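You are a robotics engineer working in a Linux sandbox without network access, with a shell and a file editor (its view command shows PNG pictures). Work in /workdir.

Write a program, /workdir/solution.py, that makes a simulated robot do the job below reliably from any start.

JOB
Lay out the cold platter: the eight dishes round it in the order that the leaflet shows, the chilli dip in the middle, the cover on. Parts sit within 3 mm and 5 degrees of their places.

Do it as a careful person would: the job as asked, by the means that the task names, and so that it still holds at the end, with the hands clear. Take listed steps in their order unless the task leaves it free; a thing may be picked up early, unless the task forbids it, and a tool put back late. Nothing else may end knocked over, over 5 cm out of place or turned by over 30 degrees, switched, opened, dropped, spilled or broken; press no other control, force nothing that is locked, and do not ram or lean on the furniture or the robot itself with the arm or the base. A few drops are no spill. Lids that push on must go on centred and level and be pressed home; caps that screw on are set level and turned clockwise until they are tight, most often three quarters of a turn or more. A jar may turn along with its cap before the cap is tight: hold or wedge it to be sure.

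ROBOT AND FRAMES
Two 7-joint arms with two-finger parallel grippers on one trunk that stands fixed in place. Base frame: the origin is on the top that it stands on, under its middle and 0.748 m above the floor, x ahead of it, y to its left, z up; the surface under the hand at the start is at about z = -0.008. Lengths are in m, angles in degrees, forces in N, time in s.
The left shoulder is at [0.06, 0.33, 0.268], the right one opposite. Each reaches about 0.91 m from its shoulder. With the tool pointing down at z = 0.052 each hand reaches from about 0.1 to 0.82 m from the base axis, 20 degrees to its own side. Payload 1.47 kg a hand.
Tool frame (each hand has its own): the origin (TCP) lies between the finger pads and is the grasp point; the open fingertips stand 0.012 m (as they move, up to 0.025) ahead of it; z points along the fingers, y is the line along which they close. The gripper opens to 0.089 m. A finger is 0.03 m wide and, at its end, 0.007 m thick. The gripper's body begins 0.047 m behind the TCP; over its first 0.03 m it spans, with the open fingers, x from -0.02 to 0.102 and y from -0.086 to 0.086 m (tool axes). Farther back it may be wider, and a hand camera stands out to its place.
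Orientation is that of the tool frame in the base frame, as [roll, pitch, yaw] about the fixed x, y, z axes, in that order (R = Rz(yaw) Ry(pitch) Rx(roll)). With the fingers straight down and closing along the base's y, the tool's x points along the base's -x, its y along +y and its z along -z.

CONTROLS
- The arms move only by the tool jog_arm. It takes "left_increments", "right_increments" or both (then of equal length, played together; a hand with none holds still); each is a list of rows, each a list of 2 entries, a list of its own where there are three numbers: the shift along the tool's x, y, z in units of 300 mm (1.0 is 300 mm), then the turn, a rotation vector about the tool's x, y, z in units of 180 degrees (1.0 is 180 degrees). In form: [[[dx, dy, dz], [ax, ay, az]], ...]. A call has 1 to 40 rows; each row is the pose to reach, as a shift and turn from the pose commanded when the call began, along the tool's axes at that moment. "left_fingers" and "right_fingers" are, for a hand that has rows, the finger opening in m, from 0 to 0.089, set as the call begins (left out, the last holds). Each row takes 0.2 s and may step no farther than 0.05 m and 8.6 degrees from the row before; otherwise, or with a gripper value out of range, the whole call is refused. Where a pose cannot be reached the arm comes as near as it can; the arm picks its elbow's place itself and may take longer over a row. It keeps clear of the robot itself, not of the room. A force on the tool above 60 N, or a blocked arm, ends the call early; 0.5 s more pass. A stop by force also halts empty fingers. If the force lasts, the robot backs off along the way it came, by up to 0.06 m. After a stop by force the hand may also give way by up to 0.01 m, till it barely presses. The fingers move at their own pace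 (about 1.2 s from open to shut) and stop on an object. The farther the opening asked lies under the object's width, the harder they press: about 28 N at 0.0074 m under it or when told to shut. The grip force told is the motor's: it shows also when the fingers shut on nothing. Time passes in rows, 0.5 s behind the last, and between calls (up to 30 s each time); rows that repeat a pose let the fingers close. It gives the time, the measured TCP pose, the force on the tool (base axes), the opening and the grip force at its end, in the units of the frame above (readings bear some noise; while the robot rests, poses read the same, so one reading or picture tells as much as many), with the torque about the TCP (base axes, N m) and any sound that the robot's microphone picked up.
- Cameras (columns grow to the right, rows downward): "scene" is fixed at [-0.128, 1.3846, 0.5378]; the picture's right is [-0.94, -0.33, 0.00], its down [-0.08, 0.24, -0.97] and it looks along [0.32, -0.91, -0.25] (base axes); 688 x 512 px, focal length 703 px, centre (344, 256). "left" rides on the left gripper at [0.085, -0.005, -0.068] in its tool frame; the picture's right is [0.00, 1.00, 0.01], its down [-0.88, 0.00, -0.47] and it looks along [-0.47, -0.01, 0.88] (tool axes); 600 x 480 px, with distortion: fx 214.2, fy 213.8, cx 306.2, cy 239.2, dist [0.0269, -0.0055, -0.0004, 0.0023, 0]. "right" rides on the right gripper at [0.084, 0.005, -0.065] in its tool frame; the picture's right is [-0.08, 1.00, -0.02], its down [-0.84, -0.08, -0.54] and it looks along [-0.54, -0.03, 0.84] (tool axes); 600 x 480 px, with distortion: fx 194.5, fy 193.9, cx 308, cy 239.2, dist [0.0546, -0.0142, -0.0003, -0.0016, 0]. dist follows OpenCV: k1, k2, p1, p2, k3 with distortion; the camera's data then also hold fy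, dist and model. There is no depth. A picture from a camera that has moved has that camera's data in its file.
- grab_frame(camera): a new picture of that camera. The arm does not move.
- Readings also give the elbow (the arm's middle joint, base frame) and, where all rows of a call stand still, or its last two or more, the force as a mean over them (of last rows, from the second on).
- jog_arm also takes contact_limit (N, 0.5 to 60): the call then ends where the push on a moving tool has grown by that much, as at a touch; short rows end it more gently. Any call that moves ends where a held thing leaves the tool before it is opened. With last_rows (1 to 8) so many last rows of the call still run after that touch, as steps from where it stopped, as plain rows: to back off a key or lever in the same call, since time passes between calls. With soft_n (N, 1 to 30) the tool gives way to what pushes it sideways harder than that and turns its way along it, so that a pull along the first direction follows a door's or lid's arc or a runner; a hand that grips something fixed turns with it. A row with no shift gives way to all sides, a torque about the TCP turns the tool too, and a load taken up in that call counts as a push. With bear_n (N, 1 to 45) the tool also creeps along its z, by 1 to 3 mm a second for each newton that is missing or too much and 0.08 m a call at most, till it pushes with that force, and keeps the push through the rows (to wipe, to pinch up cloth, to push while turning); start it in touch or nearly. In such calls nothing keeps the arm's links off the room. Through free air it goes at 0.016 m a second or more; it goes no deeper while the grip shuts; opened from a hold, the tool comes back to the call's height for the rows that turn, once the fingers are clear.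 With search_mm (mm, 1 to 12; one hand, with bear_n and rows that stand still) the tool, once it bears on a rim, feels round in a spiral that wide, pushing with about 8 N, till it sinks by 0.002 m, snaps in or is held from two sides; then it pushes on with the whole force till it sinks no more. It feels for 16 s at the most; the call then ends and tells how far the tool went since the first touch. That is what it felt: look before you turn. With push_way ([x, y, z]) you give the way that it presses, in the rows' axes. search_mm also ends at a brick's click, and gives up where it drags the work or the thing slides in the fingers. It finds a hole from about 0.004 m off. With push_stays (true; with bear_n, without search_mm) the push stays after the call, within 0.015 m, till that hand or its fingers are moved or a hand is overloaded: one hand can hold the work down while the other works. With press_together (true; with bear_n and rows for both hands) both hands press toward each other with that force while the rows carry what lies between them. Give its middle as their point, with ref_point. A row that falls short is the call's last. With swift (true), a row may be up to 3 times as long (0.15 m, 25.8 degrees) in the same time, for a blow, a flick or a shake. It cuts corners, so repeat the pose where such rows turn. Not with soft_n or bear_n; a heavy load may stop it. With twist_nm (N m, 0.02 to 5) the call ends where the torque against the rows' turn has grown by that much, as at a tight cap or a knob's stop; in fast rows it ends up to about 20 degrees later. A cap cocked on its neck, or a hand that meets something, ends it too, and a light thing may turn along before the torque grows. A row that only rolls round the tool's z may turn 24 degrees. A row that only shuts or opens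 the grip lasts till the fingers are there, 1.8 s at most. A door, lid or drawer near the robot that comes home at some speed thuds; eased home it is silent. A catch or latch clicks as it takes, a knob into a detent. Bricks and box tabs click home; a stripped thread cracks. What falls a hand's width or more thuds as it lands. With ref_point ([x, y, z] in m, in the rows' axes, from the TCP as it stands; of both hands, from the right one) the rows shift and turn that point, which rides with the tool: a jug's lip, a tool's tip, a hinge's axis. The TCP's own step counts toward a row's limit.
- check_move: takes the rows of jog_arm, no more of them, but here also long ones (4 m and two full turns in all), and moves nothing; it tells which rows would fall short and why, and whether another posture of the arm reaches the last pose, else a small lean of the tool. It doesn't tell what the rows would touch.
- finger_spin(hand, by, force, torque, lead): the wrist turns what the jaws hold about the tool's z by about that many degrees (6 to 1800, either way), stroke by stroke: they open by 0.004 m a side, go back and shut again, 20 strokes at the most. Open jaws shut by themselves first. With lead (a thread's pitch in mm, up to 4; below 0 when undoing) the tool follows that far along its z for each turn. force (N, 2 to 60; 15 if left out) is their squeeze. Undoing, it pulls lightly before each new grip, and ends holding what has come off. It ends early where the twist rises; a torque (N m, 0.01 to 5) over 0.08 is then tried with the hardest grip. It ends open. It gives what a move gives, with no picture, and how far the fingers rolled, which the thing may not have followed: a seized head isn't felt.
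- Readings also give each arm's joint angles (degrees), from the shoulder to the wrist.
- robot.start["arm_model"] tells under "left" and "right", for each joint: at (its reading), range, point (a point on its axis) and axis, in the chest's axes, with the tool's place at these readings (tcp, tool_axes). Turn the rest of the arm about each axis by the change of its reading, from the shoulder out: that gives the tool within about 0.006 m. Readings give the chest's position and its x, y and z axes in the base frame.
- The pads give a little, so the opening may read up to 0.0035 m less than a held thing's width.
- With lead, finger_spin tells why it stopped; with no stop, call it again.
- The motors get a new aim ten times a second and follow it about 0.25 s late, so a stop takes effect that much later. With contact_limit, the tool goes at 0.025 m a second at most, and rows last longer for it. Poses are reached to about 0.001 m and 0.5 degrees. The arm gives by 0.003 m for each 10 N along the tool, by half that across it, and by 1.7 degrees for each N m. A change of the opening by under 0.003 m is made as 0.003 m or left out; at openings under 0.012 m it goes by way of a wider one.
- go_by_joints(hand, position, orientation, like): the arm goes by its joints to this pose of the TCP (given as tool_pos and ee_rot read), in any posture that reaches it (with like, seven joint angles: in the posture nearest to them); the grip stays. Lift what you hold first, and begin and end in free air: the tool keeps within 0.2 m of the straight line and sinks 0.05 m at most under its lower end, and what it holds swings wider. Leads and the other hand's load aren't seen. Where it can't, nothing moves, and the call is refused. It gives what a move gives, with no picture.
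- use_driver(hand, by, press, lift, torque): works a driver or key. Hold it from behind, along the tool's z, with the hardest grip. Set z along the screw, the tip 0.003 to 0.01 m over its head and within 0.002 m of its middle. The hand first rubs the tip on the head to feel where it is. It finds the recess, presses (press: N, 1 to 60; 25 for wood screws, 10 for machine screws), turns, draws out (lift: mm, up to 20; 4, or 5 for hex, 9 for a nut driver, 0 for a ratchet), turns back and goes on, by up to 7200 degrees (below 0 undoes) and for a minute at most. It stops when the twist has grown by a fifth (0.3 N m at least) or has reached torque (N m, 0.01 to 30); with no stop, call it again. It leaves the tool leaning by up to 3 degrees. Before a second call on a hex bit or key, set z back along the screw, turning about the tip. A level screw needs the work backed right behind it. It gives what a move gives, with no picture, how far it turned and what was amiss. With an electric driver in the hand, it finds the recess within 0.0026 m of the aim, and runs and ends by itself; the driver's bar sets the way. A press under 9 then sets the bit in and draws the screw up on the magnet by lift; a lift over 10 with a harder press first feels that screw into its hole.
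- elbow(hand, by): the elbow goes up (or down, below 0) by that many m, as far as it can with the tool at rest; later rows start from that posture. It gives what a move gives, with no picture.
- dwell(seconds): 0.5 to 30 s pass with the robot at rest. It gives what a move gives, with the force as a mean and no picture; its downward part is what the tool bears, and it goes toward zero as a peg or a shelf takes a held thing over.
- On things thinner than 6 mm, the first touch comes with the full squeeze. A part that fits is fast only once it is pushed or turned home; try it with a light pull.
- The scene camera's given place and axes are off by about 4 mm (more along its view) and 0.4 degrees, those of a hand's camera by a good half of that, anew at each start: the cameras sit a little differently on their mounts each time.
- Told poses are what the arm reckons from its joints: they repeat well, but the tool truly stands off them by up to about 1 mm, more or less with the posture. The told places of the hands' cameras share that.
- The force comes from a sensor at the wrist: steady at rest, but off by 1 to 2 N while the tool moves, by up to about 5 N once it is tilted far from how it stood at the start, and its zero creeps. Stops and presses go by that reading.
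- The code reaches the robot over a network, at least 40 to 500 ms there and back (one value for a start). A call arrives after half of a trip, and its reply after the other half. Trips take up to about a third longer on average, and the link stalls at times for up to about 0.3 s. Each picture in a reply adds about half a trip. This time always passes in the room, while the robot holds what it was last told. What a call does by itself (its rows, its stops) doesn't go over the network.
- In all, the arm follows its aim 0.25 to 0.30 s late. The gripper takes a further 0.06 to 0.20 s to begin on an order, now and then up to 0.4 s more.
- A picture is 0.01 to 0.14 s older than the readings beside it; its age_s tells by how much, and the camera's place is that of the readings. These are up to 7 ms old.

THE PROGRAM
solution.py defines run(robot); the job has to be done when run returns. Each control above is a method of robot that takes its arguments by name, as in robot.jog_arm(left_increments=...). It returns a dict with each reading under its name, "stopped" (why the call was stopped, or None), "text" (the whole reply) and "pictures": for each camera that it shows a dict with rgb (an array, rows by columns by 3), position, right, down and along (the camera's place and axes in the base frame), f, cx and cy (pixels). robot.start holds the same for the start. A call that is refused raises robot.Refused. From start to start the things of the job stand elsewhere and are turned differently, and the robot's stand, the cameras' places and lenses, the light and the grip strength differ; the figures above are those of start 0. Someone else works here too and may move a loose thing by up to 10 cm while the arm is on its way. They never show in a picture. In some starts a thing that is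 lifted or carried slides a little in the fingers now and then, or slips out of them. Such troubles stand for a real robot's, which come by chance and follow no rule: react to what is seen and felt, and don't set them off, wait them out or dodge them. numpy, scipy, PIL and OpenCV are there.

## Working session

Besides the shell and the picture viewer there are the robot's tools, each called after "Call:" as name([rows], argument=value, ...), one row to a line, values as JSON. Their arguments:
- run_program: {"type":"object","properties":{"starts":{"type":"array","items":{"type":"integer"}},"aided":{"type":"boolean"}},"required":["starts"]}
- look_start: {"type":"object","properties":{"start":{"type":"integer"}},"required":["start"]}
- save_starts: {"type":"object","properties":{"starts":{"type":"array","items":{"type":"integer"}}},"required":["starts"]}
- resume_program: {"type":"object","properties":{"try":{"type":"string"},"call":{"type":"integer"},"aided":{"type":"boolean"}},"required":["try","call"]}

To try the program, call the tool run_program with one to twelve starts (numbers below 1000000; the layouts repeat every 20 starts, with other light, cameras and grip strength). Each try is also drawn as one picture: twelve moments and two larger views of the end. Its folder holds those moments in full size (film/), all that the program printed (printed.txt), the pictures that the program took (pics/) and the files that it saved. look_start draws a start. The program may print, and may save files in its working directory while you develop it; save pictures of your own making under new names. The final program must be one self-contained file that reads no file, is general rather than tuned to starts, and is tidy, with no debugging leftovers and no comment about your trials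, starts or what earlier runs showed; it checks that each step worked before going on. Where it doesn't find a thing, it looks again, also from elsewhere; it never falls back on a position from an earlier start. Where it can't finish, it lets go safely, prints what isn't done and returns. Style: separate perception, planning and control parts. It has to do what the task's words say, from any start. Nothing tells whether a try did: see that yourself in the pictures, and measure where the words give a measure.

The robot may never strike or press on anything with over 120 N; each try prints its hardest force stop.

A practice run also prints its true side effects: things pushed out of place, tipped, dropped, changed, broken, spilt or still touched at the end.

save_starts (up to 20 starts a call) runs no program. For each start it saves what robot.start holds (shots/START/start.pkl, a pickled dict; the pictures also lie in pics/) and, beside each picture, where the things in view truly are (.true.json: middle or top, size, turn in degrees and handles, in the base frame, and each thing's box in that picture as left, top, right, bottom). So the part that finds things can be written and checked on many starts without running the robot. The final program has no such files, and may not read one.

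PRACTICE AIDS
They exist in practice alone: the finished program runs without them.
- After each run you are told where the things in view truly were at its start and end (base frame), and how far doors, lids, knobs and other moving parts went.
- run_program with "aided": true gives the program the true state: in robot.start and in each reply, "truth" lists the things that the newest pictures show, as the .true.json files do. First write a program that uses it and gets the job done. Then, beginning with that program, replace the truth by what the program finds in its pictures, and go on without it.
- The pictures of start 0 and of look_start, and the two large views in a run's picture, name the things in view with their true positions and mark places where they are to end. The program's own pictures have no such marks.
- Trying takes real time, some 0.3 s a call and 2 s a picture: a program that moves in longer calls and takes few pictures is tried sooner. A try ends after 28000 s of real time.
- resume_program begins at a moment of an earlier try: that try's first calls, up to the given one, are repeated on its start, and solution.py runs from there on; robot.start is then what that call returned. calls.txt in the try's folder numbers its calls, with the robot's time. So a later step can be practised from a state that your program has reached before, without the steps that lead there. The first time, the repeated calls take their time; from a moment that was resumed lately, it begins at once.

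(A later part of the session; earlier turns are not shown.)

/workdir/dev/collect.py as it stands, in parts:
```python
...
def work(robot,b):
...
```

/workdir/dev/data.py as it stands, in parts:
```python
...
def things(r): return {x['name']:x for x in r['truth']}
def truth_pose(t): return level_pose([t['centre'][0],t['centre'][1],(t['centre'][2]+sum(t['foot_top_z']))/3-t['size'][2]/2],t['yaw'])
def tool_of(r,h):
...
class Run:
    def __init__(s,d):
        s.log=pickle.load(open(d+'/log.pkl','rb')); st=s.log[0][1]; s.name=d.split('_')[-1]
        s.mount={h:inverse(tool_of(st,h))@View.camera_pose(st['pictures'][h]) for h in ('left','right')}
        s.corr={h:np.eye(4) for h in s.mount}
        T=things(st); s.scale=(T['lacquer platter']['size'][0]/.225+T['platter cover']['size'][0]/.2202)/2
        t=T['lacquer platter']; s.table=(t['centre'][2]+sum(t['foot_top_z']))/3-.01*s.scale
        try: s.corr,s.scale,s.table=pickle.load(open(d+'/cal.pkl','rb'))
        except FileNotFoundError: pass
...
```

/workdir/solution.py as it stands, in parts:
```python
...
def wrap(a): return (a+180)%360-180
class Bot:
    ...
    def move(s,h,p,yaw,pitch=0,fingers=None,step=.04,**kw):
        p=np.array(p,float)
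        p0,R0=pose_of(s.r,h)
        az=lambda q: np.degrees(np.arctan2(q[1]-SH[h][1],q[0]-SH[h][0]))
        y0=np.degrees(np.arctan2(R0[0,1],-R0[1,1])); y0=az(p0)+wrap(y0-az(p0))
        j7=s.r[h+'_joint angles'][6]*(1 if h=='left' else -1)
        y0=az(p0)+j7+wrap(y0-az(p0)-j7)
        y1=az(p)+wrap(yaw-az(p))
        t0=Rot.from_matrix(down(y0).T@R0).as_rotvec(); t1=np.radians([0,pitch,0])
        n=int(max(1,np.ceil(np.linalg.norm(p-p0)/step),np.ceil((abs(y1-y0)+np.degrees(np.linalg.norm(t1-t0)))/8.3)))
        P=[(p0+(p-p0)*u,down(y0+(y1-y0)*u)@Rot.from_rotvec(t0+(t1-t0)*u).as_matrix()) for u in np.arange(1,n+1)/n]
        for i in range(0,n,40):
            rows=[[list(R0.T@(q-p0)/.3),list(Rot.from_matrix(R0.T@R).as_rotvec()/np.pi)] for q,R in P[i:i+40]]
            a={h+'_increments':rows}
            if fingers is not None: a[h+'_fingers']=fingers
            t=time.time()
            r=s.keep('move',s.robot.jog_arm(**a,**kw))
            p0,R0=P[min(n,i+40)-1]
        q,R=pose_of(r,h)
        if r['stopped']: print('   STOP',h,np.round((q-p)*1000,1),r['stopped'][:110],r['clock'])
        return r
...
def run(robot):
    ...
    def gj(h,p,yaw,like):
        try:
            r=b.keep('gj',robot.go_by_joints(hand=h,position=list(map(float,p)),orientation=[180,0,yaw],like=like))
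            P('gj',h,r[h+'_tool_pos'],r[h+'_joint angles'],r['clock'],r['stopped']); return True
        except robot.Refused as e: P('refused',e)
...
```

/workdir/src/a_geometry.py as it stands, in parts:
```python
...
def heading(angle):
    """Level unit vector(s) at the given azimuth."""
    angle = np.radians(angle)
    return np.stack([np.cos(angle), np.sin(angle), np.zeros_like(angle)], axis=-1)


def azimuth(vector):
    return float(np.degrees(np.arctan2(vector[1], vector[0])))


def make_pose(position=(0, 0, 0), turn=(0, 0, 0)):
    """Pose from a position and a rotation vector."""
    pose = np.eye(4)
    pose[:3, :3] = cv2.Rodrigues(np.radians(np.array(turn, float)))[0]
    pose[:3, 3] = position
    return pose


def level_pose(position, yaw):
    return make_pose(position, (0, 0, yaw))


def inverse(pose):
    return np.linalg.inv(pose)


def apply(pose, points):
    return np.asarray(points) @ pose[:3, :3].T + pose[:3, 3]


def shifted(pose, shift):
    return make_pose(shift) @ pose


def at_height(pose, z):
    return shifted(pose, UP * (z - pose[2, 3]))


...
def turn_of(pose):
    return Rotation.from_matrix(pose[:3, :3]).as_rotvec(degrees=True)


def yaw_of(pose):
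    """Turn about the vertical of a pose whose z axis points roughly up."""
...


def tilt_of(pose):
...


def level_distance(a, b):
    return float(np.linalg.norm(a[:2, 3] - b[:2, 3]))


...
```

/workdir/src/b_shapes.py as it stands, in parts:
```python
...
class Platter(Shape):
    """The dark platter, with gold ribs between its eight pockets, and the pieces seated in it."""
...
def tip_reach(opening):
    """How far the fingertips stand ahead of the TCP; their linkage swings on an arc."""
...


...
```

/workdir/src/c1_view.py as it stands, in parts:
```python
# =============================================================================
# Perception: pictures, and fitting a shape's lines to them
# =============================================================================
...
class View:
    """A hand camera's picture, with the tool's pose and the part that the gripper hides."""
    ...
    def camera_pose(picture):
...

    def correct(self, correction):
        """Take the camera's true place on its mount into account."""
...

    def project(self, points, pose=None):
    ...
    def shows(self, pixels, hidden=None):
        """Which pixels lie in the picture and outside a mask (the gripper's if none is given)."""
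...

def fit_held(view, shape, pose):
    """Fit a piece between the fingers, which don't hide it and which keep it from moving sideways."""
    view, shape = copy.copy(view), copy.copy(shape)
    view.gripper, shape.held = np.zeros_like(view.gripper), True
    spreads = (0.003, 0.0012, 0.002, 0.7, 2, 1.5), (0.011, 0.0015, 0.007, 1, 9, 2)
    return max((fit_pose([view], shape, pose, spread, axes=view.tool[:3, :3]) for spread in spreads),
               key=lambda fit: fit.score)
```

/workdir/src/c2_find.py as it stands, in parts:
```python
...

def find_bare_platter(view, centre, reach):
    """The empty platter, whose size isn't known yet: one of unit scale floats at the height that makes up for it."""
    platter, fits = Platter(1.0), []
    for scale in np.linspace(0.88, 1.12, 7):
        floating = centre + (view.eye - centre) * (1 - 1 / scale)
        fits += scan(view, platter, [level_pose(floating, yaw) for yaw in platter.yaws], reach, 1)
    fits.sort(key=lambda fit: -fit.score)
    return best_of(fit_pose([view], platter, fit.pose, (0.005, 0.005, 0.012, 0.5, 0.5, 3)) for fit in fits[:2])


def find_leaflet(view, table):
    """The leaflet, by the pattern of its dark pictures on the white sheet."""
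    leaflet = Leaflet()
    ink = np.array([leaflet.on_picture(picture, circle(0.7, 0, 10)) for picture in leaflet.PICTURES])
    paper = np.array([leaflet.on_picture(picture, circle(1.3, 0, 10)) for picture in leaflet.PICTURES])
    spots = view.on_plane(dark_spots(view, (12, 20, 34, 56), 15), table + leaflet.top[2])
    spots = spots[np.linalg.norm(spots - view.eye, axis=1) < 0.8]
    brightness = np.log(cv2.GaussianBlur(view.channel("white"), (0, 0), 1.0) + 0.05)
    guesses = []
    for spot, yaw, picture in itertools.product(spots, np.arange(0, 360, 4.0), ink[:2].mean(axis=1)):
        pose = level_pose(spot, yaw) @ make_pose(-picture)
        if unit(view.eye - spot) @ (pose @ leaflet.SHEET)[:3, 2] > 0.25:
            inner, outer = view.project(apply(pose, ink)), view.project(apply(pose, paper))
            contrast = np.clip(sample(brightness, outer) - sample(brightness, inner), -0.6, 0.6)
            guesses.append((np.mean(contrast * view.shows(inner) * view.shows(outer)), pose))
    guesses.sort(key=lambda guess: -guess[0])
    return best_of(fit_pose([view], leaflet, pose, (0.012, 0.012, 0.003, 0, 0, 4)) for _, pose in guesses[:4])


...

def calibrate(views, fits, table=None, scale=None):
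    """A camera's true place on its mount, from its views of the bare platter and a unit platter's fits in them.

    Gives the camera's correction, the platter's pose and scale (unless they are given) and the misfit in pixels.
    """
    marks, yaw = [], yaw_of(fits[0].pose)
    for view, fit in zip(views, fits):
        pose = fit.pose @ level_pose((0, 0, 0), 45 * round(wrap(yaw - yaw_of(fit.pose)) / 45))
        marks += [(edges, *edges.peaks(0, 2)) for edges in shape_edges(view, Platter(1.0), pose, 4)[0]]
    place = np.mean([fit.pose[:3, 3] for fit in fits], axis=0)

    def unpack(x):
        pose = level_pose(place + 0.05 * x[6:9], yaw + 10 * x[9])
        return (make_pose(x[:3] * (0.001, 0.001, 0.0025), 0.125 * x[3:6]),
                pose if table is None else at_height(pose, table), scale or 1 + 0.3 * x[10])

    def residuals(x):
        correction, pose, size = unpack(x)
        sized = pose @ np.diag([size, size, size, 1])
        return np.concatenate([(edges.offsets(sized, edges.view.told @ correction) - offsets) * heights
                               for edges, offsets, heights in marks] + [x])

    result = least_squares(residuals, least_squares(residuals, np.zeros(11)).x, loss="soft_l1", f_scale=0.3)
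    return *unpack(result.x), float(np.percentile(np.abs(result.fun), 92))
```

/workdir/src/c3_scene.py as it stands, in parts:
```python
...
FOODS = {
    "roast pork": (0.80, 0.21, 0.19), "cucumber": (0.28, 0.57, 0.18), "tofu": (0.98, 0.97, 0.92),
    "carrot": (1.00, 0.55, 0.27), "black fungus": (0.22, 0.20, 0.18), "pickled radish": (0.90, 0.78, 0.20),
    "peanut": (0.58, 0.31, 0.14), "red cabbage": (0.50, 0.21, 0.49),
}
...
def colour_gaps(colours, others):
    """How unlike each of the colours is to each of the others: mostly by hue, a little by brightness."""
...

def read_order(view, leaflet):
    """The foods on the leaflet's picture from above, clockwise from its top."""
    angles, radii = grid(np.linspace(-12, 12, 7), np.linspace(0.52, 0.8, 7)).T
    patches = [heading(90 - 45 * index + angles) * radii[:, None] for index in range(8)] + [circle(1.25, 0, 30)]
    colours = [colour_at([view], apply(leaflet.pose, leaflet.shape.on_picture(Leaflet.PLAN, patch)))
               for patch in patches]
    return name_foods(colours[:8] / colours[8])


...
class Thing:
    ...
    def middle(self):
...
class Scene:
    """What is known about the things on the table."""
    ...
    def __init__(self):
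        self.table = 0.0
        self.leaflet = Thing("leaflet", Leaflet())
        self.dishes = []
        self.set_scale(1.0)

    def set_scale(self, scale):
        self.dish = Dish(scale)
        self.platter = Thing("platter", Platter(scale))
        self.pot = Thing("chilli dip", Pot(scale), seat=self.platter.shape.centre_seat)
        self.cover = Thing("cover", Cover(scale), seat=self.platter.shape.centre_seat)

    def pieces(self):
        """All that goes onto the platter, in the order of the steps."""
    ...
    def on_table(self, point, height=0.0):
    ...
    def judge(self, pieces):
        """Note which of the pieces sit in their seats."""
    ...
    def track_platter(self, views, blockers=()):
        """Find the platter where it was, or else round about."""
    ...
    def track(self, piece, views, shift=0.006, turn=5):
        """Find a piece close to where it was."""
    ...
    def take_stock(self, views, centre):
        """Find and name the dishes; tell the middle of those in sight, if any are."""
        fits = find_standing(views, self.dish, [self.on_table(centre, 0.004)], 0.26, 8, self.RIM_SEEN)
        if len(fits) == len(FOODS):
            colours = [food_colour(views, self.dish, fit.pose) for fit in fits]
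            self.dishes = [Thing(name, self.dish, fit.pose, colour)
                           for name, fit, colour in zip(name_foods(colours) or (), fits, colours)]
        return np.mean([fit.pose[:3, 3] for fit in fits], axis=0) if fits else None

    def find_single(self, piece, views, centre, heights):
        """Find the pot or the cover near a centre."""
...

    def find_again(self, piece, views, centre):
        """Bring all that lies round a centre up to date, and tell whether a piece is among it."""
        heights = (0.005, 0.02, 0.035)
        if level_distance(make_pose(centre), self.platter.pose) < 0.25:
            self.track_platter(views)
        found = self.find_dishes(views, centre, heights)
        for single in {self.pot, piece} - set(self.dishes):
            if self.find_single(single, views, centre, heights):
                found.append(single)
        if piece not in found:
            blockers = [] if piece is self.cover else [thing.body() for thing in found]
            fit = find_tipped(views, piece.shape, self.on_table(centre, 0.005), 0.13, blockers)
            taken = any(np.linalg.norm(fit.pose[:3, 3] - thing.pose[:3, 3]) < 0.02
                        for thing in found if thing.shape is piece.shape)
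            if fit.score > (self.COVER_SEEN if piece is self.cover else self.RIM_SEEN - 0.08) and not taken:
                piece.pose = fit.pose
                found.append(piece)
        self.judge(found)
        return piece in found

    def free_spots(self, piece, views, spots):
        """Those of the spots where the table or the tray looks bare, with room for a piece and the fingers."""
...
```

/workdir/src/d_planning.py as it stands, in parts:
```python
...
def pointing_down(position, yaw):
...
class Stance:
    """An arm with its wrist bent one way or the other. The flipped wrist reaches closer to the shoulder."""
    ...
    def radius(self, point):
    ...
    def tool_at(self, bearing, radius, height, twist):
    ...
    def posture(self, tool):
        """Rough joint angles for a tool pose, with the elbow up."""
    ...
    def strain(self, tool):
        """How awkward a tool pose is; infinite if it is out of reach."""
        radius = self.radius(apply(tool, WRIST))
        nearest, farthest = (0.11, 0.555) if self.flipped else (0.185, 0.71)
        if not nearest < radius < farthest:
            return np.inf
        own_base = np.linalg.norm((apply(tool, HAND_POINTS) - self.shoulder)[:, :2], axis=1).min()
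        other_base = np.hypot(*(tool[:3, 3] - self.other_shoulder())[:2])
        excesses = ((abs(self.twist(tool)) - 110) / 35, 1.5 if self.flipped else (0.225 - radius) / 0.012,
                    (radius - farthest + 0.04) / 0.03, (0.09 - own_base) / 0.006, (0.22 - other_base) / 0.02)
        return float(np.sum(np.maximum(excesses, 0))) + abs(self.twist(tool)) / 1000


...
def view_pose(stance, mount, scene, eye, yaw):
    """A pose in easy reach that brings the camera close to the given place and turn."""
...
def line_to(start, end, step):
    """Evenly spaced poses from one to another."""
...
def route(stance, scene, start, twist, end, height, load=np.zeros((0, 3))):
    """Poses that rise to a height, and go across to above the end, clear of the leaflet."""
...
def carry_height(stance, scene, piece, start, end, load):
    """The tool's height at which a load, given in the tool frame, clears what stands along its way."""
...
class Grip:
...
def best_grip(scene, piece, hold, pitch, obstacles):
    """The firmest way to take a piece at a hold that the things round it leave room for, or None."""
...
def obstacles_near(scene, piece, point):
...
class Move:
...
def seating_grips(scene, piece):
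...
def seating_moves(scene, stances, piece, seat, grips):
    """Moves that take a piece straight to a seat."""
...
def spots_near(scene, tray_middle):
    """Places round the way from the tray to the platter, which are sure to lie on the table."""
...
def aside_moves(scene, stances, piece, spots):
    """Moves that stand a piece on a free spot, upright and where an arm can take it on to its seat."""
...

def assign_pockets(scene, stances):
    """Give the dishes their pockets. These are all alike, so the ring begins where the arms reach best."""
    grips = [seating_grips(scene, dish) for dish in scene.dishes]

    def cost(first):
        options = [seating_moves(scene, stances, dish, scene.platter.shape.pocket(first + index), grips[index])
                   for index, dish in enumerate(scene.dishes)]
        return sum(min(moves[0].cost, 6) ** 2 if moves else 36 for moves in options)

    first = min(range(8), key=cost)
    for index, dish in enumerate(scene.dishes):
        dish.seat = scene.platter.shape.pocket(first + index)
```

```bash
cd /workdir && cat > src/e_control.py <<'E'

# =============================================================================
# Control
# =============================================================================

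TOUCH_FORCE = 5.0
TRAVEL_HEIGHT = 0.125   # of an empty hand over the table
HIGH = 0.34             # of a hand that clears the leaflet


class Setback(Exception):
    """A step didn't work."""


class Hand:
    """One arm's controls and readings."""

    def __init__(self, robot, name):
        self.robot, self.name = robot, name
        self.read(robot.start)
        shoulder = np.add(robot.start["arm_model"][name]["point"][0], robot.start["chest position"]) * (1, 1, 0)
        self.stance = self.usual = Stance(name, tuple(shoulder))
        self.mount = inverse(self.tool) @ View.camera_pose(robot.start["pictures"][name])
        self.correction = np.eye(4)

    def read(self, reply):
        self.tool = make_pose(reply[f"{self.name}_tool_pos"])
        self.tool[:3, :3] = Rotation.from_euler("xyz", reply[f"{self.name}_ee_rot"], degrees=True).as_matrix()
        self.opening = reply[f"{self.name}_gripper_width"]
        self.joints = reply[f"{self.name}_joint angles"]
        self.stopped = reply["stopped"] or ""

    def twist(self):
        """The stance's twist, counted on past half a turn as the last joint has it."""
        joint = self.joints[6] * np.sign(self.stance.shoulder[1])
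        return joint + wrap(self.stance.twist(self.tool) - joint)

    def elbow_is_up(self):
        return abs(self.joints[2]) < (60 if self.stance.flipped else 35)

    def is_at(self, pose):
        error = inverse(pose) @ self.tool
        return np.linalg.norm(error[:3, 3]) < 0.004 and np.linalg.norm(turn_of(error)) < 2.5

    def look(self):
        picture = self.robot.grab_frame(camera=self.name)["pictures"][self.name]
        return View(picture, self.mount, self.opening, self.correction)

    def rows(self, poses):
        steps = [inverse(self.tool) @ pose for pose in poses]
        return {f"{self.name}_increments": [[(step[:3, 3] / 0.3).tolist(), (turn_of(step) / 180).tolist()]
                                            for step in steps]}

    def can_follow(self, poses):
        fewer = poses[::-(len(poses) // 40 + 1)][::-1]
        return "fall short" not in self.robot.check_move(**self.rows(fewer))["text"]

    def follow(self, poses, opening=None, **options):
        """Run through poses, and tell whether the last was reached."""
        if opening is not None:
            options[f"{self.name}_fingers"] = float(np.clip(opening, 0, WIDEST_OPENING))
        for first in range(0, len(poses), 40):
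            self.read(self.robot.jog_arm(**self.rows(poses[first:first + 40]), **options))
            if "left the tool" in self.stopped:
                raise Setback("it slipped out of the fingers")
            if self.stopped or not self.is_at(poses[first:first + 40][-1]):
                return False
        return True

    def go(self, pose, step=0.03, opening=None):
        return self.follow(line_to(self.tool, pose, step), opening)

    def feel_to(self, pose, step=0.003):
        """Go slowly to a pose, and tell whether a touch ended that."""
        self.follow(line_to(self.tool, pose, step), contact_limit=TOUCH_FORCE)
        return bool(self.stopped)

    def set_fingers(self, opening):
        self.follow([self.tool], opening)

    def swing(self, stance, pose):
        """Go by the joints to a pose, and so into a stance."""
        orientation = Rotation.from_matrix(pose[:3, :3]).as_euler("xyz", degrees=True)
        try:
            self.read(self.robot.go_by_joints(hand=self.name, position=pose[:3, 3].tolist(),
                                              orientation=orientation.tolist(), like=stance.posture(pose)))
        except self.robot.Refused as refusal:
            raise Setback(f"the {self.name} arm can't change its posture: {refusal}") from refusal
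        self.stance = replace(stance, flipped=bool(self.joints[5] < 0))


class Arms:
    """Both arms. One works while the other waits aside."""

    def __init__(self, robot, scene):
        self.scene = scene
        self.hands = {name: Hand(robot, name) for name in ("left", "right")}
        self.hand = self.hands["left"]
        self.stances = [replace(hand.usual, flipped=flipped) for hand in self.hands.values()
                        for flipped in (False, True)]

    def travel(self, pose, opening=None):
        """Take the empty hand over everything to a pose."""
        hand = self.hand
        poses = route(hand.stance, self.scene, hand.tool, hand.twist(), pose, self.scene.table + TRAVEL_HEIGHT)
        return hand.follow(poses + line_to(poses[-1], pose, 0.025), opening)

    def settle(self, stance, bearing, radius=0.3, twist=0.0):
        """Bring the working arm into a stance with its elbow up, in the free air over the table."""
        hand = self.hand
        here = hand.stance.bearing(hand.tool[:3, 3])
        if hand.tool[2, 3] < 0.24 or hand.stance.radius(hand.tool[:3, 3]) > 0.38:
            self.travel(hand.stance.tool_at(np.clip(here, -55, 55), 0.3, 0.25, np.clip(hand.twist(), -110, 110)))
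        hand.swing(stance, stance.tool_at(bearing, radius, 0.25, twist))

    def park(self):
        self.settle(self.hand.usual, 80 * np.sign(self.hand.usual.shoulder[1]), 0.36)

    def take(self, stance, pose):
        """Make an arm the working one, in a stance, ready to go to a pose."""
        other = stance.arm != self.hand.name
        if other:
            self.park()
            self.hand = self.hands[stance.arm]
        bearing, twist = np.clip(stance.bearing(pose[:3, 3]), -55, 55), np.clip(stance.twist(pose), -110, 110)
        if other:
            self.settle(self.hand.usual, bearing, twist=twist)
        if stance != self.hand.stance or not self.hand.elbow_is_up():
            self.settle(stance, bearing, twist=twist)

    def stance_for(self, point):
        """The usual stance of the arm that is better placed to look at a point."""
        def cost(hand):
            return abs(hand.usual.radius(point) - 0.4) + 0.08 * (hand is not self.hand)

        return min(self.hands.values(), key=cost).usual

    def look_from(self, stance, eye, yaw):
        pose = view_pose(stance, self.hands[stance.arm].mount, self.scene, eye, yaw)
        self.take(stance, pose)
        self.travel(pose, WIDEST_OPENING)
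        return self.hand.look()

    def look_round(self, stance, centre, height, aside, twists=(-110, 0, 110)):
        """Views of a centre from several sides."""
        yaws = stance.bearing(centre) + np.array(twists) * (-1 if self.hand.twist() > 0 else 1)
        return [self.look_from(stance, self.scene.on_table(centre, height) + aside * heading(yaw), yaw) for yaw in yaws]

    def carry(self, piece, held, end):
        """Lift a held piece just clear of the others, and take it to above where the tool is to end."""
        hand, load = self.hand, apply(held, piece.shape.body)
        height = carry_height(hand.stance, self.scene, piece, hand.tool, end, load)
        if hand.tool[2, 3] < height - 0.002:
            hand.go(at_height(hand.tool, height), 0.015)
        if not hand.follow(route(hand.stance, self.scene, hand.tool, hand.twist(), end, height, load)):
            raise Setback("the arm didn't get there with it")

    def withdraw(self, opening):
        """Open the fingers a little and draw them back."""
        self.hand.set_fingers(opening)
        self.hand.go(self.hand.tool @ make_pose((0, 0, -0.055)), 0.012)

E
cat > src/f_job.py <<'E'

# =============================================================================
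# The job
# =============================================================================

AREAS = np.array([(0.33, -0.15, 0), (0.33, 0.2, 0), (0.33, -0.45, 0), (0.33, 0.5, 0),
                  (0.58, -0.3, 0), (0.58, 0.05, 0), (0.58, 0.4, 0), (0.25, -0.7, 0), (0.55, -0.6, 0)])
TRIES = 10      # for each piece


class Job:
    def __init__(self, robot):
        self.scene = Scene()
        self.arms = Arms(robot, self.scene)
        self.overviews = []
        self.tray_middle = None

    @property
    def hand(self):
        return self.arms.hand

    # ----- Getting to know the table -----

    def start_overviews(self):
        for hand in self.arms.hands.values():
            hand.go(at_height(hand.tool, max(HIGH, hand.tool[2, 3])), opening=WIDEST_OPENING)
            self.overviews.append((hand, hand.look()))

    def search_table(self, name, find):
        """Try find on each view from high up, first on those at hand and then on new ones, till it succeeds."""
        def views():
            for hand, view in self.overviews[::-1]:
                view.correct(hand.correction)
                yield view
            for twist, area in itertools.product((110, -110), AREAS):
                stance = self.arms.stance_for(area)
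                self.overviews.append((self.arms.hands[stance.arm], self.arms.look_from(
                    stance, area + UP * (HIGH + 0.05), stance.bearing(area) + twist)))
                yield self.overviews[-1][1]

        if not any(find(view, self.scene.on_table(view.tool[:3, 3])) for view in views()):
            raise Setback(f"the {name} can't be found")

    def spot_leaflet(self, view, _):
        fit = find_leaflet(view, self.scene.table)
        if fit.score > 0.3:
            self.scene.leaflet.pose = fit.pose
        return fit.score > 0.3

    def spot_platter(self, view, below):
        fit = find_bare_platter(view, below, 0.34)
        if fit.score > 0.5:
            self.scene.platter.pose = fit.pose
        return fit.score > 0.5

    def watch_platter(self, stance):
        """Views of the bare platter from all round, with its fit in each; None if it went out of sight."""
        views, fits = [], []
        for twist, height, aside in ((-120, 0.15, 0), (-60, 0.24, 0.07), (-60, 0.24, -0.07), (0, 0.15, 0),
                                     (120, 0.24, 0), (120, 0.15, 0)):
            centre = self.scene.on_table(self.scene.platter.middle())
            yaw = stance.bearing(centre) + twist
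            views.append(self.arms.look_from(stance, apply(level_pose(centre, yaw), (0.27 * height, aside, height)), yaw))
            fits.append(find_bare_platter(views[-1], centre, 0.13))
            if fits[-1].score < 0.5:
                return None
            self.scene.platter.pose = fits[-1].pose
        return views, fits

    def calibrate_camera(self, hand, **known):
        """Find a camera's true place, and the platter's. Gives the views with their fits, and the platter's scale."""
        for _ in range(4):
            watched = self.watch_platter(hand.usual)
            if not watched:
                self.overviews.clear()
                self.search_table("platter", self.spot_platter)
                continue
            correction, pose, scale, misfit = calibrate(*watched, **known)
            if misfit < 1.0:
                hand.correction, self.scene.platter.pose, self.scene.table = correction, pose, pose[2, 3]
                return watched, scale
        raise Setback(f"the {hand.name} camera's views of the platter don't agree")

    def touch_hub(self):
        """The table's height, from a light touch of the fingertips on the platter's hub."""
        scene, platter = self.scene, self.scene.platter

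        def over_hub(stance, height):
            tips = scene.on_table(platter.middle(), platter.shape.hub_height + height)
            return pointing_down(tips + UP * tip_reach(platter.shape.hub_span), stance.bearing(tips) + 90)

        for _ in range(4):
            stance = min((hand.usual for hand in self.arms.hands.values()),
                         key=lambda usual: usual.strain(over_hub(usual, 0)) + (usual != self.hand.stance))
            self.arms.take(stance, over_hub(stance, 0))
            self.arms.travel(over_hub(stance, 0.05), platter.shape.hub_span)
            if not scene.track_platter([self.hand.look()]) or not self.hand.go(over_hub(stance, 0.025)):
                continue
            before = platter.pose
            touched = self.hand.feel_to(over_hub(stance, -0.025), 0.002)
            table = self.hand.tool[2, 3] - tip_reach(self.hand.opening) - platter.shape.hub_height
            self.hand.go(over_hub(stance, 0.05))
            if touched and scene.track_platter([self.hand.look()]) and level_distance(before, platter.pose) < 0.005:
                return table
        raise Setback("the platter's height can't be felt")

    def read_leaflet(self, overview, below):
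        """Look closely at the leaflet, and put the dishes into the order that two views of it agree on."""
        scene, leaflet, orders = self.scene, self.scene.leaflet, []
        if not self.spot_leaflet(overview, below):
            return False
        for height, turn in ((0.24, 40), (0.17, 40), (0.2, -40), (0.26, -40)):
            front = yaw_of(leaflet.pose) - 90
            eye = leaflet.middle() + height * (UP + 0.7 * heading(front))
            view = self.arms.look_from(self.arms.stance_for(eye), eye, front - turn)
            fit = find_leaflet(view, scene.table)
            if fit.score > 0.42:
                leaflet.pose = fit.pose
                if view.shows(view.project(apply(fit.pose, leaflet.shape.marks[0].points))).all():
                    order = read_order(view, leaflet)
                    if order and order in orders:
                        self.order = order
                        return True
                    orders.append(order)
        return False

    def take_stock(self, overview, below):
        """Look closely at dishes that an overview shows, till all eight and the pot are known."""
        scene = self.scene
        centre = scene.take_stock([overview], below)
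        for height in (0.26, 0.22):
            if centre is None:
                break
            scene.dishes = []
            views = self.arms.look_round(self.arms.stance_for(centre), centre, height, 0.07)
            self.tray_middle = centre = scene.take_stock(views, centre)
            if scene.dishes:
                scene.find_single(scene.pot, views, centre, [0.004])
                return True
        return False

    def get_to_know(self):
        scene, hands = self.scene, self.arms.hands
        self.start_overviews()
        self.search_table("leaflet", self.spot_leaflet)
        self.search_table("platter", self.spot_platter)
        watched, scale = self.calibrate_camera(hands["right"])
        scene.set_scale(scale)
        scene.table = self.touch_hub()
        hands["right"].correction = calibrate(*watched, table=scene.table, scale=scale)[0]
        self.search_table("order on the leaflet", self.read_leaflet)
        self.search_table("cover", lambda view, below: scene.find_single(scene.cover, [view], below, [0]))
        self.calibrate_camera(hands["left"], table=scene.table, scale=scale)
        self.search_table("set of dishes", self.take_stock)
        if scene.pot.pose is None:
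            self.search_table("dip", lambda view, below: scene.find_single(scene.pot, [view], below, [0]))
        scene.dishes.sort(key=lambda dish: self.order.index(dish.name))
        assign_pockets(scene, self.arms.stances)
        print("Clockwise on the leaflet:", ", ".join(self.order))

    # ----- Moving one piece -----

    def feasible(self, piece, moves):
        """The best of the moves that the arm can really follow, with the arm ready for it; or None."""
        scene = self.scene
        for move in sorted(moves, key=lambda move: move.cost + 0.5 * (move.stance != self.hand.stance))[:8]:
            start = piece.pose @ move.grip.tool
            end = (scene.platter.pose if move.seats else np.eye(4)) @ move.end @ move.grip.tool
            self.arms.take(move.stance, start)
            there = route(move.stance, scene, self.hand.tool, self.hand.twist(), start, scene.table + TRAVEL_HEIGHT)
            onward = route(move.stance, scene, start, move.stance.twist(start), end, end[2, 3] + 0.045)
            if self.hand.stance == move.stance and self.hand.can_follow(there + [start] + onward + [end]):
                return move
        return None

    def choose_move(self, piece):
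        """A move to the piece's seat, or else one to a spot from which there will be one."""
        scene, stances = self.scene, self.arms.stances
        move = self.feasible(piece, seating_moves(scene, stances, piece, piece.seat, seating_grips(scene, piece)))
        if not move:
            spots = spots_near(scene, self.tray_middle)
            centre = spots.mean(axis=0)
            spots = scene.free_spots(piece, self.arms.look_round(self.arms.stance_for(centre), centre, 0.34, 0.07), spots)
            move = self.feasible(piece, aside_moves(scene, stances, piece, spots))
        if not move:
            raise Setback("no hand can get at it")
        return move

    def pick(self, piece, grip):
        """Look at a piece from just above, grip it, and give its pose in the tool frame."""
        scene, hand, width = self.scene, self.hand, grip.hold.width
        if not self.arms.travel(piece.pose @ grip.tool @ make_pose((0, 0, -0.05)), WIDEST_OPENING):
            raise Setback("the arm didn't get to it")
        if not grip.pitch:
            view = hand.look()
            if not scene.track(piece, [view], 0.008):
                raise Setback("it isn't where it was")
            for other in scene.pieces()[:-1]:
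                if other is not piece and level_distance(other.pose, piece.pose) < 0.12:
                    scene.track(other, [view], 0.003, 1.5)
        grip = best_grip(scene, piece, grip.hold, grip.pitch, obstacles_near(scene, piece, piece.middle()))
        if not grip:
            raise Setback("there is no room for the fingers")
        tool = piece.pose @ grip.tool @ make_pose((0, (grip.slack[0] - grip.slack[1]) / 2, 0))
        opening = width + grip.slack.sum()
        hand.set_fingers(opening)
        hand.go(tool @ make_pose((0, 0, -0.05 if grip.pitch else -0.03)))
        hand.feel_to(tool, 0.004)
        if not hand.is_at(tool):
            self.arms.withdraw(opening)
            raise Setback("the fingers met something")
        hand.set_fingers(width - 0.012)
        if not -0.005 < hand.opening - width < 0.003:
            self.arms.withdraw(opening)
            raise Setback("the fingers didn't close on it properly")
        return inverse(grip.tool)

    def line_up(self, piece, held, seat):
        """Bring a held piece to above its seat. Gives how it is held then, and the tool's pose that seats it."""
        scene, hand = self.scene, self.hand
        for _ in range(5):
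            end = scene.platter.pose @ seat @ inverse(held)
            self.arms.carry(piece, held, end)
            view = hand.look()
            fit = fit_held(view, piece.shape, view.tool @ held)
            if fit.score > 0.35:
                held = inverse(view.tool) @ fit.pose
            blockers = [] if piece is scene.cover else [apply(view.tool @ held, piece.shape.body)]
            if not scene.track_platter([view], blockers):
                raise Setback("the platter isn't where it was")
            exact = scene.platter.pose @ seat @ inverse(held)
            if level_distance(exact, end) < 0.004:
                hand.go(at_height(exact, hand.tool[2, 3]))
                return held, exact
        raise Setback("it can't be lined up with its seat")

    def seat(self, piece, held, seat):
        """Lower a held piece into its seat; where it is held up early, line it up anew."""
        for _ in range(3):
            held, end = self.line_up(piece, held, seat)
            self.hand.feel_to(shifted(end, -0.005 * UP))
            if self.hand.tool[2, 3] < end[2, 3] + 0.004:
                break

    def set_down(self, piece, held, end):
        self.arms.carry(piece, held, end)
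        self.hand.feel_to(shifted(end, -0.008 * UP))

    def move(self, piece):
        """Take a piece to its seat, or one move nearer to that."""
        move = self.choose_move(piece)
        held = self.pick(piece, move.grip)
        hand, origin, width = self.hand, self.hand.tool, move.grip.hold.width
        try:
            if move.seats:
                self.seat(piece, held, move.end)
            else:
                self.set_down(piece, held, move.end @ inverse(held))
        except Setback as setback:
            if not isinstance(setback, Slip):
                self.set_down(piece, held, origin)
            raise
        finally:
            piece.pose = hand.tool @ held
            self.arms.withdraw(width + 0.008)
        if move.seats:
            piece.pose = self.scene.platter.pose @ move.end

    # ----- Checking -----

    def check(self, views):
        """Whether the platter is in sight, and all that should be in it sits well."""
        scene = self.scene
        if not scene.track_platter(views):
            return False
        on_platter = [piece for piece in scene.pieces() if level_distance(piece.pose, scene.platter.pose) < 0.1]
        seen = [piece for piece in on_platter if scene.track(piece, views, 0.003, 2)]
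        scene.judge(seen)
        return seen

    def find_again(self, piece):
        """Look for a piece from several sides: where it should be, then round about, then everywhere."""
        last = piece.middle()
        around = [last + 0.13 * heading(angle) for angle in (90.0, 270.0, 0.0, 180.0)]
        for centre, aside in [(last, 0.07), (last, 0.14)] + [(centre, 0.12) for centre in around + list(AREAS)]:
            views = self.arms.look_round(self.arms.stance_for(centre), centre, 0.22, aside)
            if self.scene.find_again(piece, views, centre):
                return
        raise Setback(f"the {piece.name} can't be found")

    def review(self):
        """Look the whole platter over, and find whatever has left its seat."""
        scene, centre = self.scene, self.scene.platter.middle()
        seated = [piece for piece in scene.pieces() if piece.seated]
        seen = self.check(self.arms.look_round(self.arms.stance_for(centre), centre, 0.22, 0.06, (-90, 90))) or []
        for piece in seated:
            if piece not in seen:
                self.find_again(piece)

    def lay_out(self):
        scene = self.scene
        tries = dict.fromkeys(scene.pieces(), 0)
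        while piece := next((piece for piece in scene.pieces() if not piece.seated), None):
            tries[piece] += 1
            if tries[piece] > TRIES:
                raise Setback(f"the {piece.name} won't go into its place")
            try:
                self.move(piece)
                self.check([self.hand.look()])
            except Setback as setback:
                print(f"The {piece.name}: {setback}; looking again.")
            if not piece.seated:
                self.find_again(piece)
            if piece.seated and piece in scene.pieces()[-3:]:
                self.review()


def run(robot):
    job = Job(robot)
    try:
        job.get_to_know()
        job.lay_out()
        print("The platter is laid out and covered.")
        job.arms.park()
    except (Setback, robot.Refused) as trouble:
        left = [piece.name for piece in job.scene.pieces() if not piece.seated]
        print(f"Stopped: {trouble}. Not in place: {', '.join(left if job.scene.dishes else ['the dishes'] + left)}.")
        job.hand.go(shifted(job.hand.tool, 0.05 * UP))
E
python3 - <<'E'
s=open('/workdir/src/e_control.py').read()
s=s.replace('''class Hand:''','''class Slip(Setback):
    """A held piece left the fingers."""


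class Hand:''').replace('raise Setback("it slipped','raise Slip("it slipped')
open('/workdir/src/e_control.py','w').write(s)
s=open('/workdir/src/c3_scene.py').read()
s=s.replace('''        self.dishes = []
        self.set_scale(1.0)''','''        self.platter = Thing("platter", Platter(1.0))
        self.dishes = []
        self.set_scale(1.0)''').replace('''        self.platter = Thing("platter", Platter(scale))''','''        self.platter.shape = Platter(scale)''')
open('/workdir/src/c3_scene.py','w').write(s)
E
cat > dev/wrap.py <<'E'


# ---------------- development harness (not part of the final program) ----------------
import pickle, time, traceback, sys, builtins
np.set_printoptions(precision=3, suppress=True, linewidth=200, legacy='1.25')
_LOG = []
_real_print = print
def note(*a): _LOG.append(f'[{_R.clock:6.1f} #{_R.n}] ' + ' '.join(str(x) for x in a))
_SAID = []
def print(*a): note('SAY', *a); _SAID.append(' '.join(map(str, a)))
class _Rec:
    def __init__(s, robot):
        s.robot = robot; s.Refused = robot.Refused; s.log = [('start', {}, robot.start)]; s.T = {}; s.clock = 0; s.n = 0
        s.start = s.strip(robot.start); s.T0 = dict(s.T); s.hook = None
    def strip(s, r):
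        for t in r.get('truth') or []: s.T[t['name']] = t
        s.clock = r.get('clock', s.clock)
        return {k: v for k, v in r.items() if k != 'truth'}
    def __getattr__(s, name):
        def call(**kw):
            s.n += 1
            try: r = getattr(s.robot, name)(**kw)
            except s.Refused as e:
                s.log.append((name, kw, {'refused': str(e)})); note('REFUSED', name, e); raise
            s.log.append((name, kw, r)); o = s.strip(r)
            t = r['text']
            for key in ('fall short', 'out of reach', 'sound', 'microphone', 'blocked'):
                if key in t: note(name, t[max(0, t.index(key) - 20):][:260].replace('\n', ' '))
            if r.get('stopped') and 'as was asked' not in r['stopped']: note('STOP', r['stopped'][:150])
            if name == 'go_by_joints': note('swing', kw['hand'], np.round(r[kw['hand'] + '_joint angles']))
            return o
        return call
def _true(name):
    for n, t in _R.T.items():
        if name in n and not (name == 'platter' and n != 'lacquer platter'): return t
def _show(x):
    if isinstance(x, Fit): return f'Fit({x.score:.2f},{x.seen:.2f},{_show(x.pose)})'
    if isinstance(x, Thing):
        t = _true(x.name)
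        return f'{x.name}:{_show(x.pose)}' + (f" true{t['centre']} {t['yaw']} t{t['tilt']}" if t else '')
    if isinstance(x, Move): return f'Move({x.stance.arm},{x.stance.flipped},seats={x.seats},cost={x.cost:.1f},{_show(x.grip)})'
    if isinstance(x, Grip): return f'Grip({yaw_of(x.hold.frame):.0f},p{x.pitch},{x.slack * 1000},{x.cost:.1f})'
    if isinstance(x, np.ndarray) and x.shape == (4, 4): return f'<{(x[:3, 3] * 1000).round(1)} y{yaw_of(x if x[2, 2] > -.5 else x @ DOWN):.1f} t{tilt_of(x):.1f}>'
    if isinstance(x, (list, tuple)): return '[' + ', '.join(_show(y) for y in x[:10]) + ']'
    if isinstance(x, (View, Shape, Scene, Job, Hand, Arms)): return type(x).__name__[0]
    if isinstance(x, float): return f'{x:.4f}'
    return str(x)
def _trace(owner, name, args=True):
    f = owner[name] if isinstance(owner, dict) else getattr(owner, name)
    def g(*a, **k):
        t = time.process_time(); r = f(*a, **k)
        note(name, _show([x for x in a if isinstance(x, Thing)]), '->', _show(r) if args else '', f'{time.process_time() - t:.1f}s')
        return r
    if isinstance(owner, dict): owner[name] = g
    else: setattr(owner, name, g)
for _n in ('find_leaflet', 'find_bare_platter', 'calibrate', 'find_standing', 'find_tipped', 'fit_held', 'read_order', 'assign_pockets'): _trace(globals(), _n)
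for _n in ('touch_hub', 'choose_move', 'pick', 'line_up', 'seat'): _trace(Job, _n)
for _n in ('find_again',): _trace(Scene, _n)
_feel = Hand.feel_to
def _feel2(s, pose, *a):
    r = _feel(s, pose, *a); note('feel', r, ((s.tool - pose)[:3, 3] * 1000).round(1), np.round(s.joints)); return r
Hand.feel_to = _feel2
_in = Scene.in_seat
def _in2(s, p):
    r = _in(s, p)
    if r != p.seated or (not r and level_distance(p.pose, s.platter.pose) < .1): note('in_seat', p.name, r, _show(inverse(s.platter.pose @ p.seat) @ p.pose))
    return r
Scene.in_seat = _in2
_nf = name_foods
def name_foods(c):
    g = colour_gaps(c, FOODS.values()); r, k = linear_sum_assignment(g); alt = []
    for i in r:
        h = g.copy(); h[i, k[i]] = 99; alt.append(h[linear_sum_assignment(h)].sum())
    note('name_foods mean %.3f margin %.3f' % (g[r, k].mean(), min(alt) - g[r, k].sum()), k, np.round(c, 2).tolist()); return _nf(c)
def _verdict():
    P = _true('platter')
    if not P: return 'unaided'
    S = P['size'][0]; c = np.array(P['centre']); worst = [0, 0, 0]; slots = []
    for k, n in enumerate(list(FOODS) + ['chilli', 'cover']):
        t = _true(n); d = np.array(t['centre']) - c; a = P['yaw'] + 45 * round((azimuth(d) - P['yaw']) / 45)
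        e = np.hypot(*(d - (k < 8) * .321 * S * heading(a))[:2]) * 1000
        worst = np.maximum(worst, [e, max(t['tilt'], abs(wrap(t['yaw'] + 90 - a)) * (k < 8)), abs(t['foot_top_z'][0] - P['foot_top_z'][0] - .0373 * S) * 1000])
        if k < 8: slots.append(round(a + 45 * k) % 360)
    return ('OK' if worst[0] < 3 and worst[1] < 5 and worst[2] < 2.5 and len(set(slots)) == 1 else 'FAIL') + f' {worst.round(1)}'
_run = run
def run(robot):
    global _R
    _R = _Rec(robot); t = time.process_time()
    try: _run(_R)
    except Exception:
        note(traceback.format_exc()); _real_print(traceback.format_exc()[-600:])
    v = f'{_verdict()} clock {_R.clock:.0f} calls {_R.n} cpu {time.process_time() - t:.0f}'
    note('VERDICT', v); _real_print(v, '|'.join(s.replace('; looking again.', '').replace('The ', '')[:90] for s in _SAID if not s.startswith('Clockwise'))[-500:])
    open('trace.txt', 'w').write('\n'.join(_LOG) + '\n')
    for _, _, r in _R.log:
        for p in (r.get('pictures') or {}).values(): p['rgb'] = cv2.imencode('.png', np.asarray(p['rgb'], np.uint8))[1]
    pickle.dump(_R.log, open('log.pkl', 'wb'))
E
cat > dev/build.sh <<'E'
#!/bin/bash
# build.sh [extra dev files...]
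cd /workdir; cat src/*.py "$@" > solution.py; python3 -c "import solution" && wc -l solution.py
E
chmod +x dev/build.sh; dev/build.sh dev/wrap.py; df -h /workdir | tail -1; du -sh runs/005_start0
```

```text
1758 solution.py
/dev/vda        252G  2.3G   79G   3% /
93M	runs/005_start0
```

Call:
run_program(starts=[7], aided=true)

```text
start 7: the program ran to its end; ended at 648 s after 296 calls; force stops 0; side effects: none; picture: runs/008_start7/film.png
truly, at the start (base frame, m): lacquer platter middle [0.3, -0.055, 0.005], turned -137.0 degrees; roast pork dish middle [0.31, 0.282, 0.014], turned -148.0 degrees; cucumber dish middle [0.48, 0.376, 0.014], turned 108.0 degrees; tofu dish middle [0.397, 0.378, 0.014], turned -92.0 degrees; carrot dish middle [0.462, 0.247, 0.014], turned 94.0 degrees; black fungus dish middle [0.468, 0.161, 0.014], turned -170.0 degrees; pickled radish dish middle [0.303, 0.187, 0.014], turned -110.0 degrees; peanut dish middle [0.321, 0.385, 0.014], turned 12.0 degrees; red cabbage dish middle [0.381, 0.194, 0.014], turned -110.0 degrees; chilli dip pot middle [0.392, 0.275, 0.017], turned 26.0 degrees; platter cover middle [0.287, -0.377, 0.031], turned -93.0 degrees; brown tray middle [0.392, 0.275, 0.002], turned -95.0 degrees; cold platter leaflet middle [0.614, -0.278, 0.128], turned -95.0 degrees
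truly, at the end (base frame, m): lacquer platter middle [0.3, -0.055, 0.005], turned -137.0 degrees; roast pork dish middle [0.348, -0.106, 0.018], turned -137.0 degrees; cucumber dish middle [0.299, -0.125, 0.018], turned 179.0 degrees; tofu dish middle [0.249, -0.104, 0.018], turned 134.0 degrees; carrot dish middle [0.23, -0.052, 0.018], turned 89.0 degrees; black fungus dish middle [0.251, -0.004, 0.018], turned 44.0 degrees; pickled radish dish middle [0.303, 0.015, 0.018], turned -1.0 degrees; peanut dish middle [0.352, -0.007, 0.018], turned -47.0 degrees; red cabbage dish middle [0.37, -0.057, 0.018], turned -92.0 degrees; chilli dip pot middle [0.3, -0.055, 0.021], turned -4.0 degrees; platter cover middle [0.3, -0.055, 0.039], turned -47.0 degrees
OK [1.4 1.  1.1] clock 648 calls 296 cpu 32 tofu: it isn't where it was|tofu: it isn't where it was|cover: it slipped out of the fingers|platter is laid out and covered.
```

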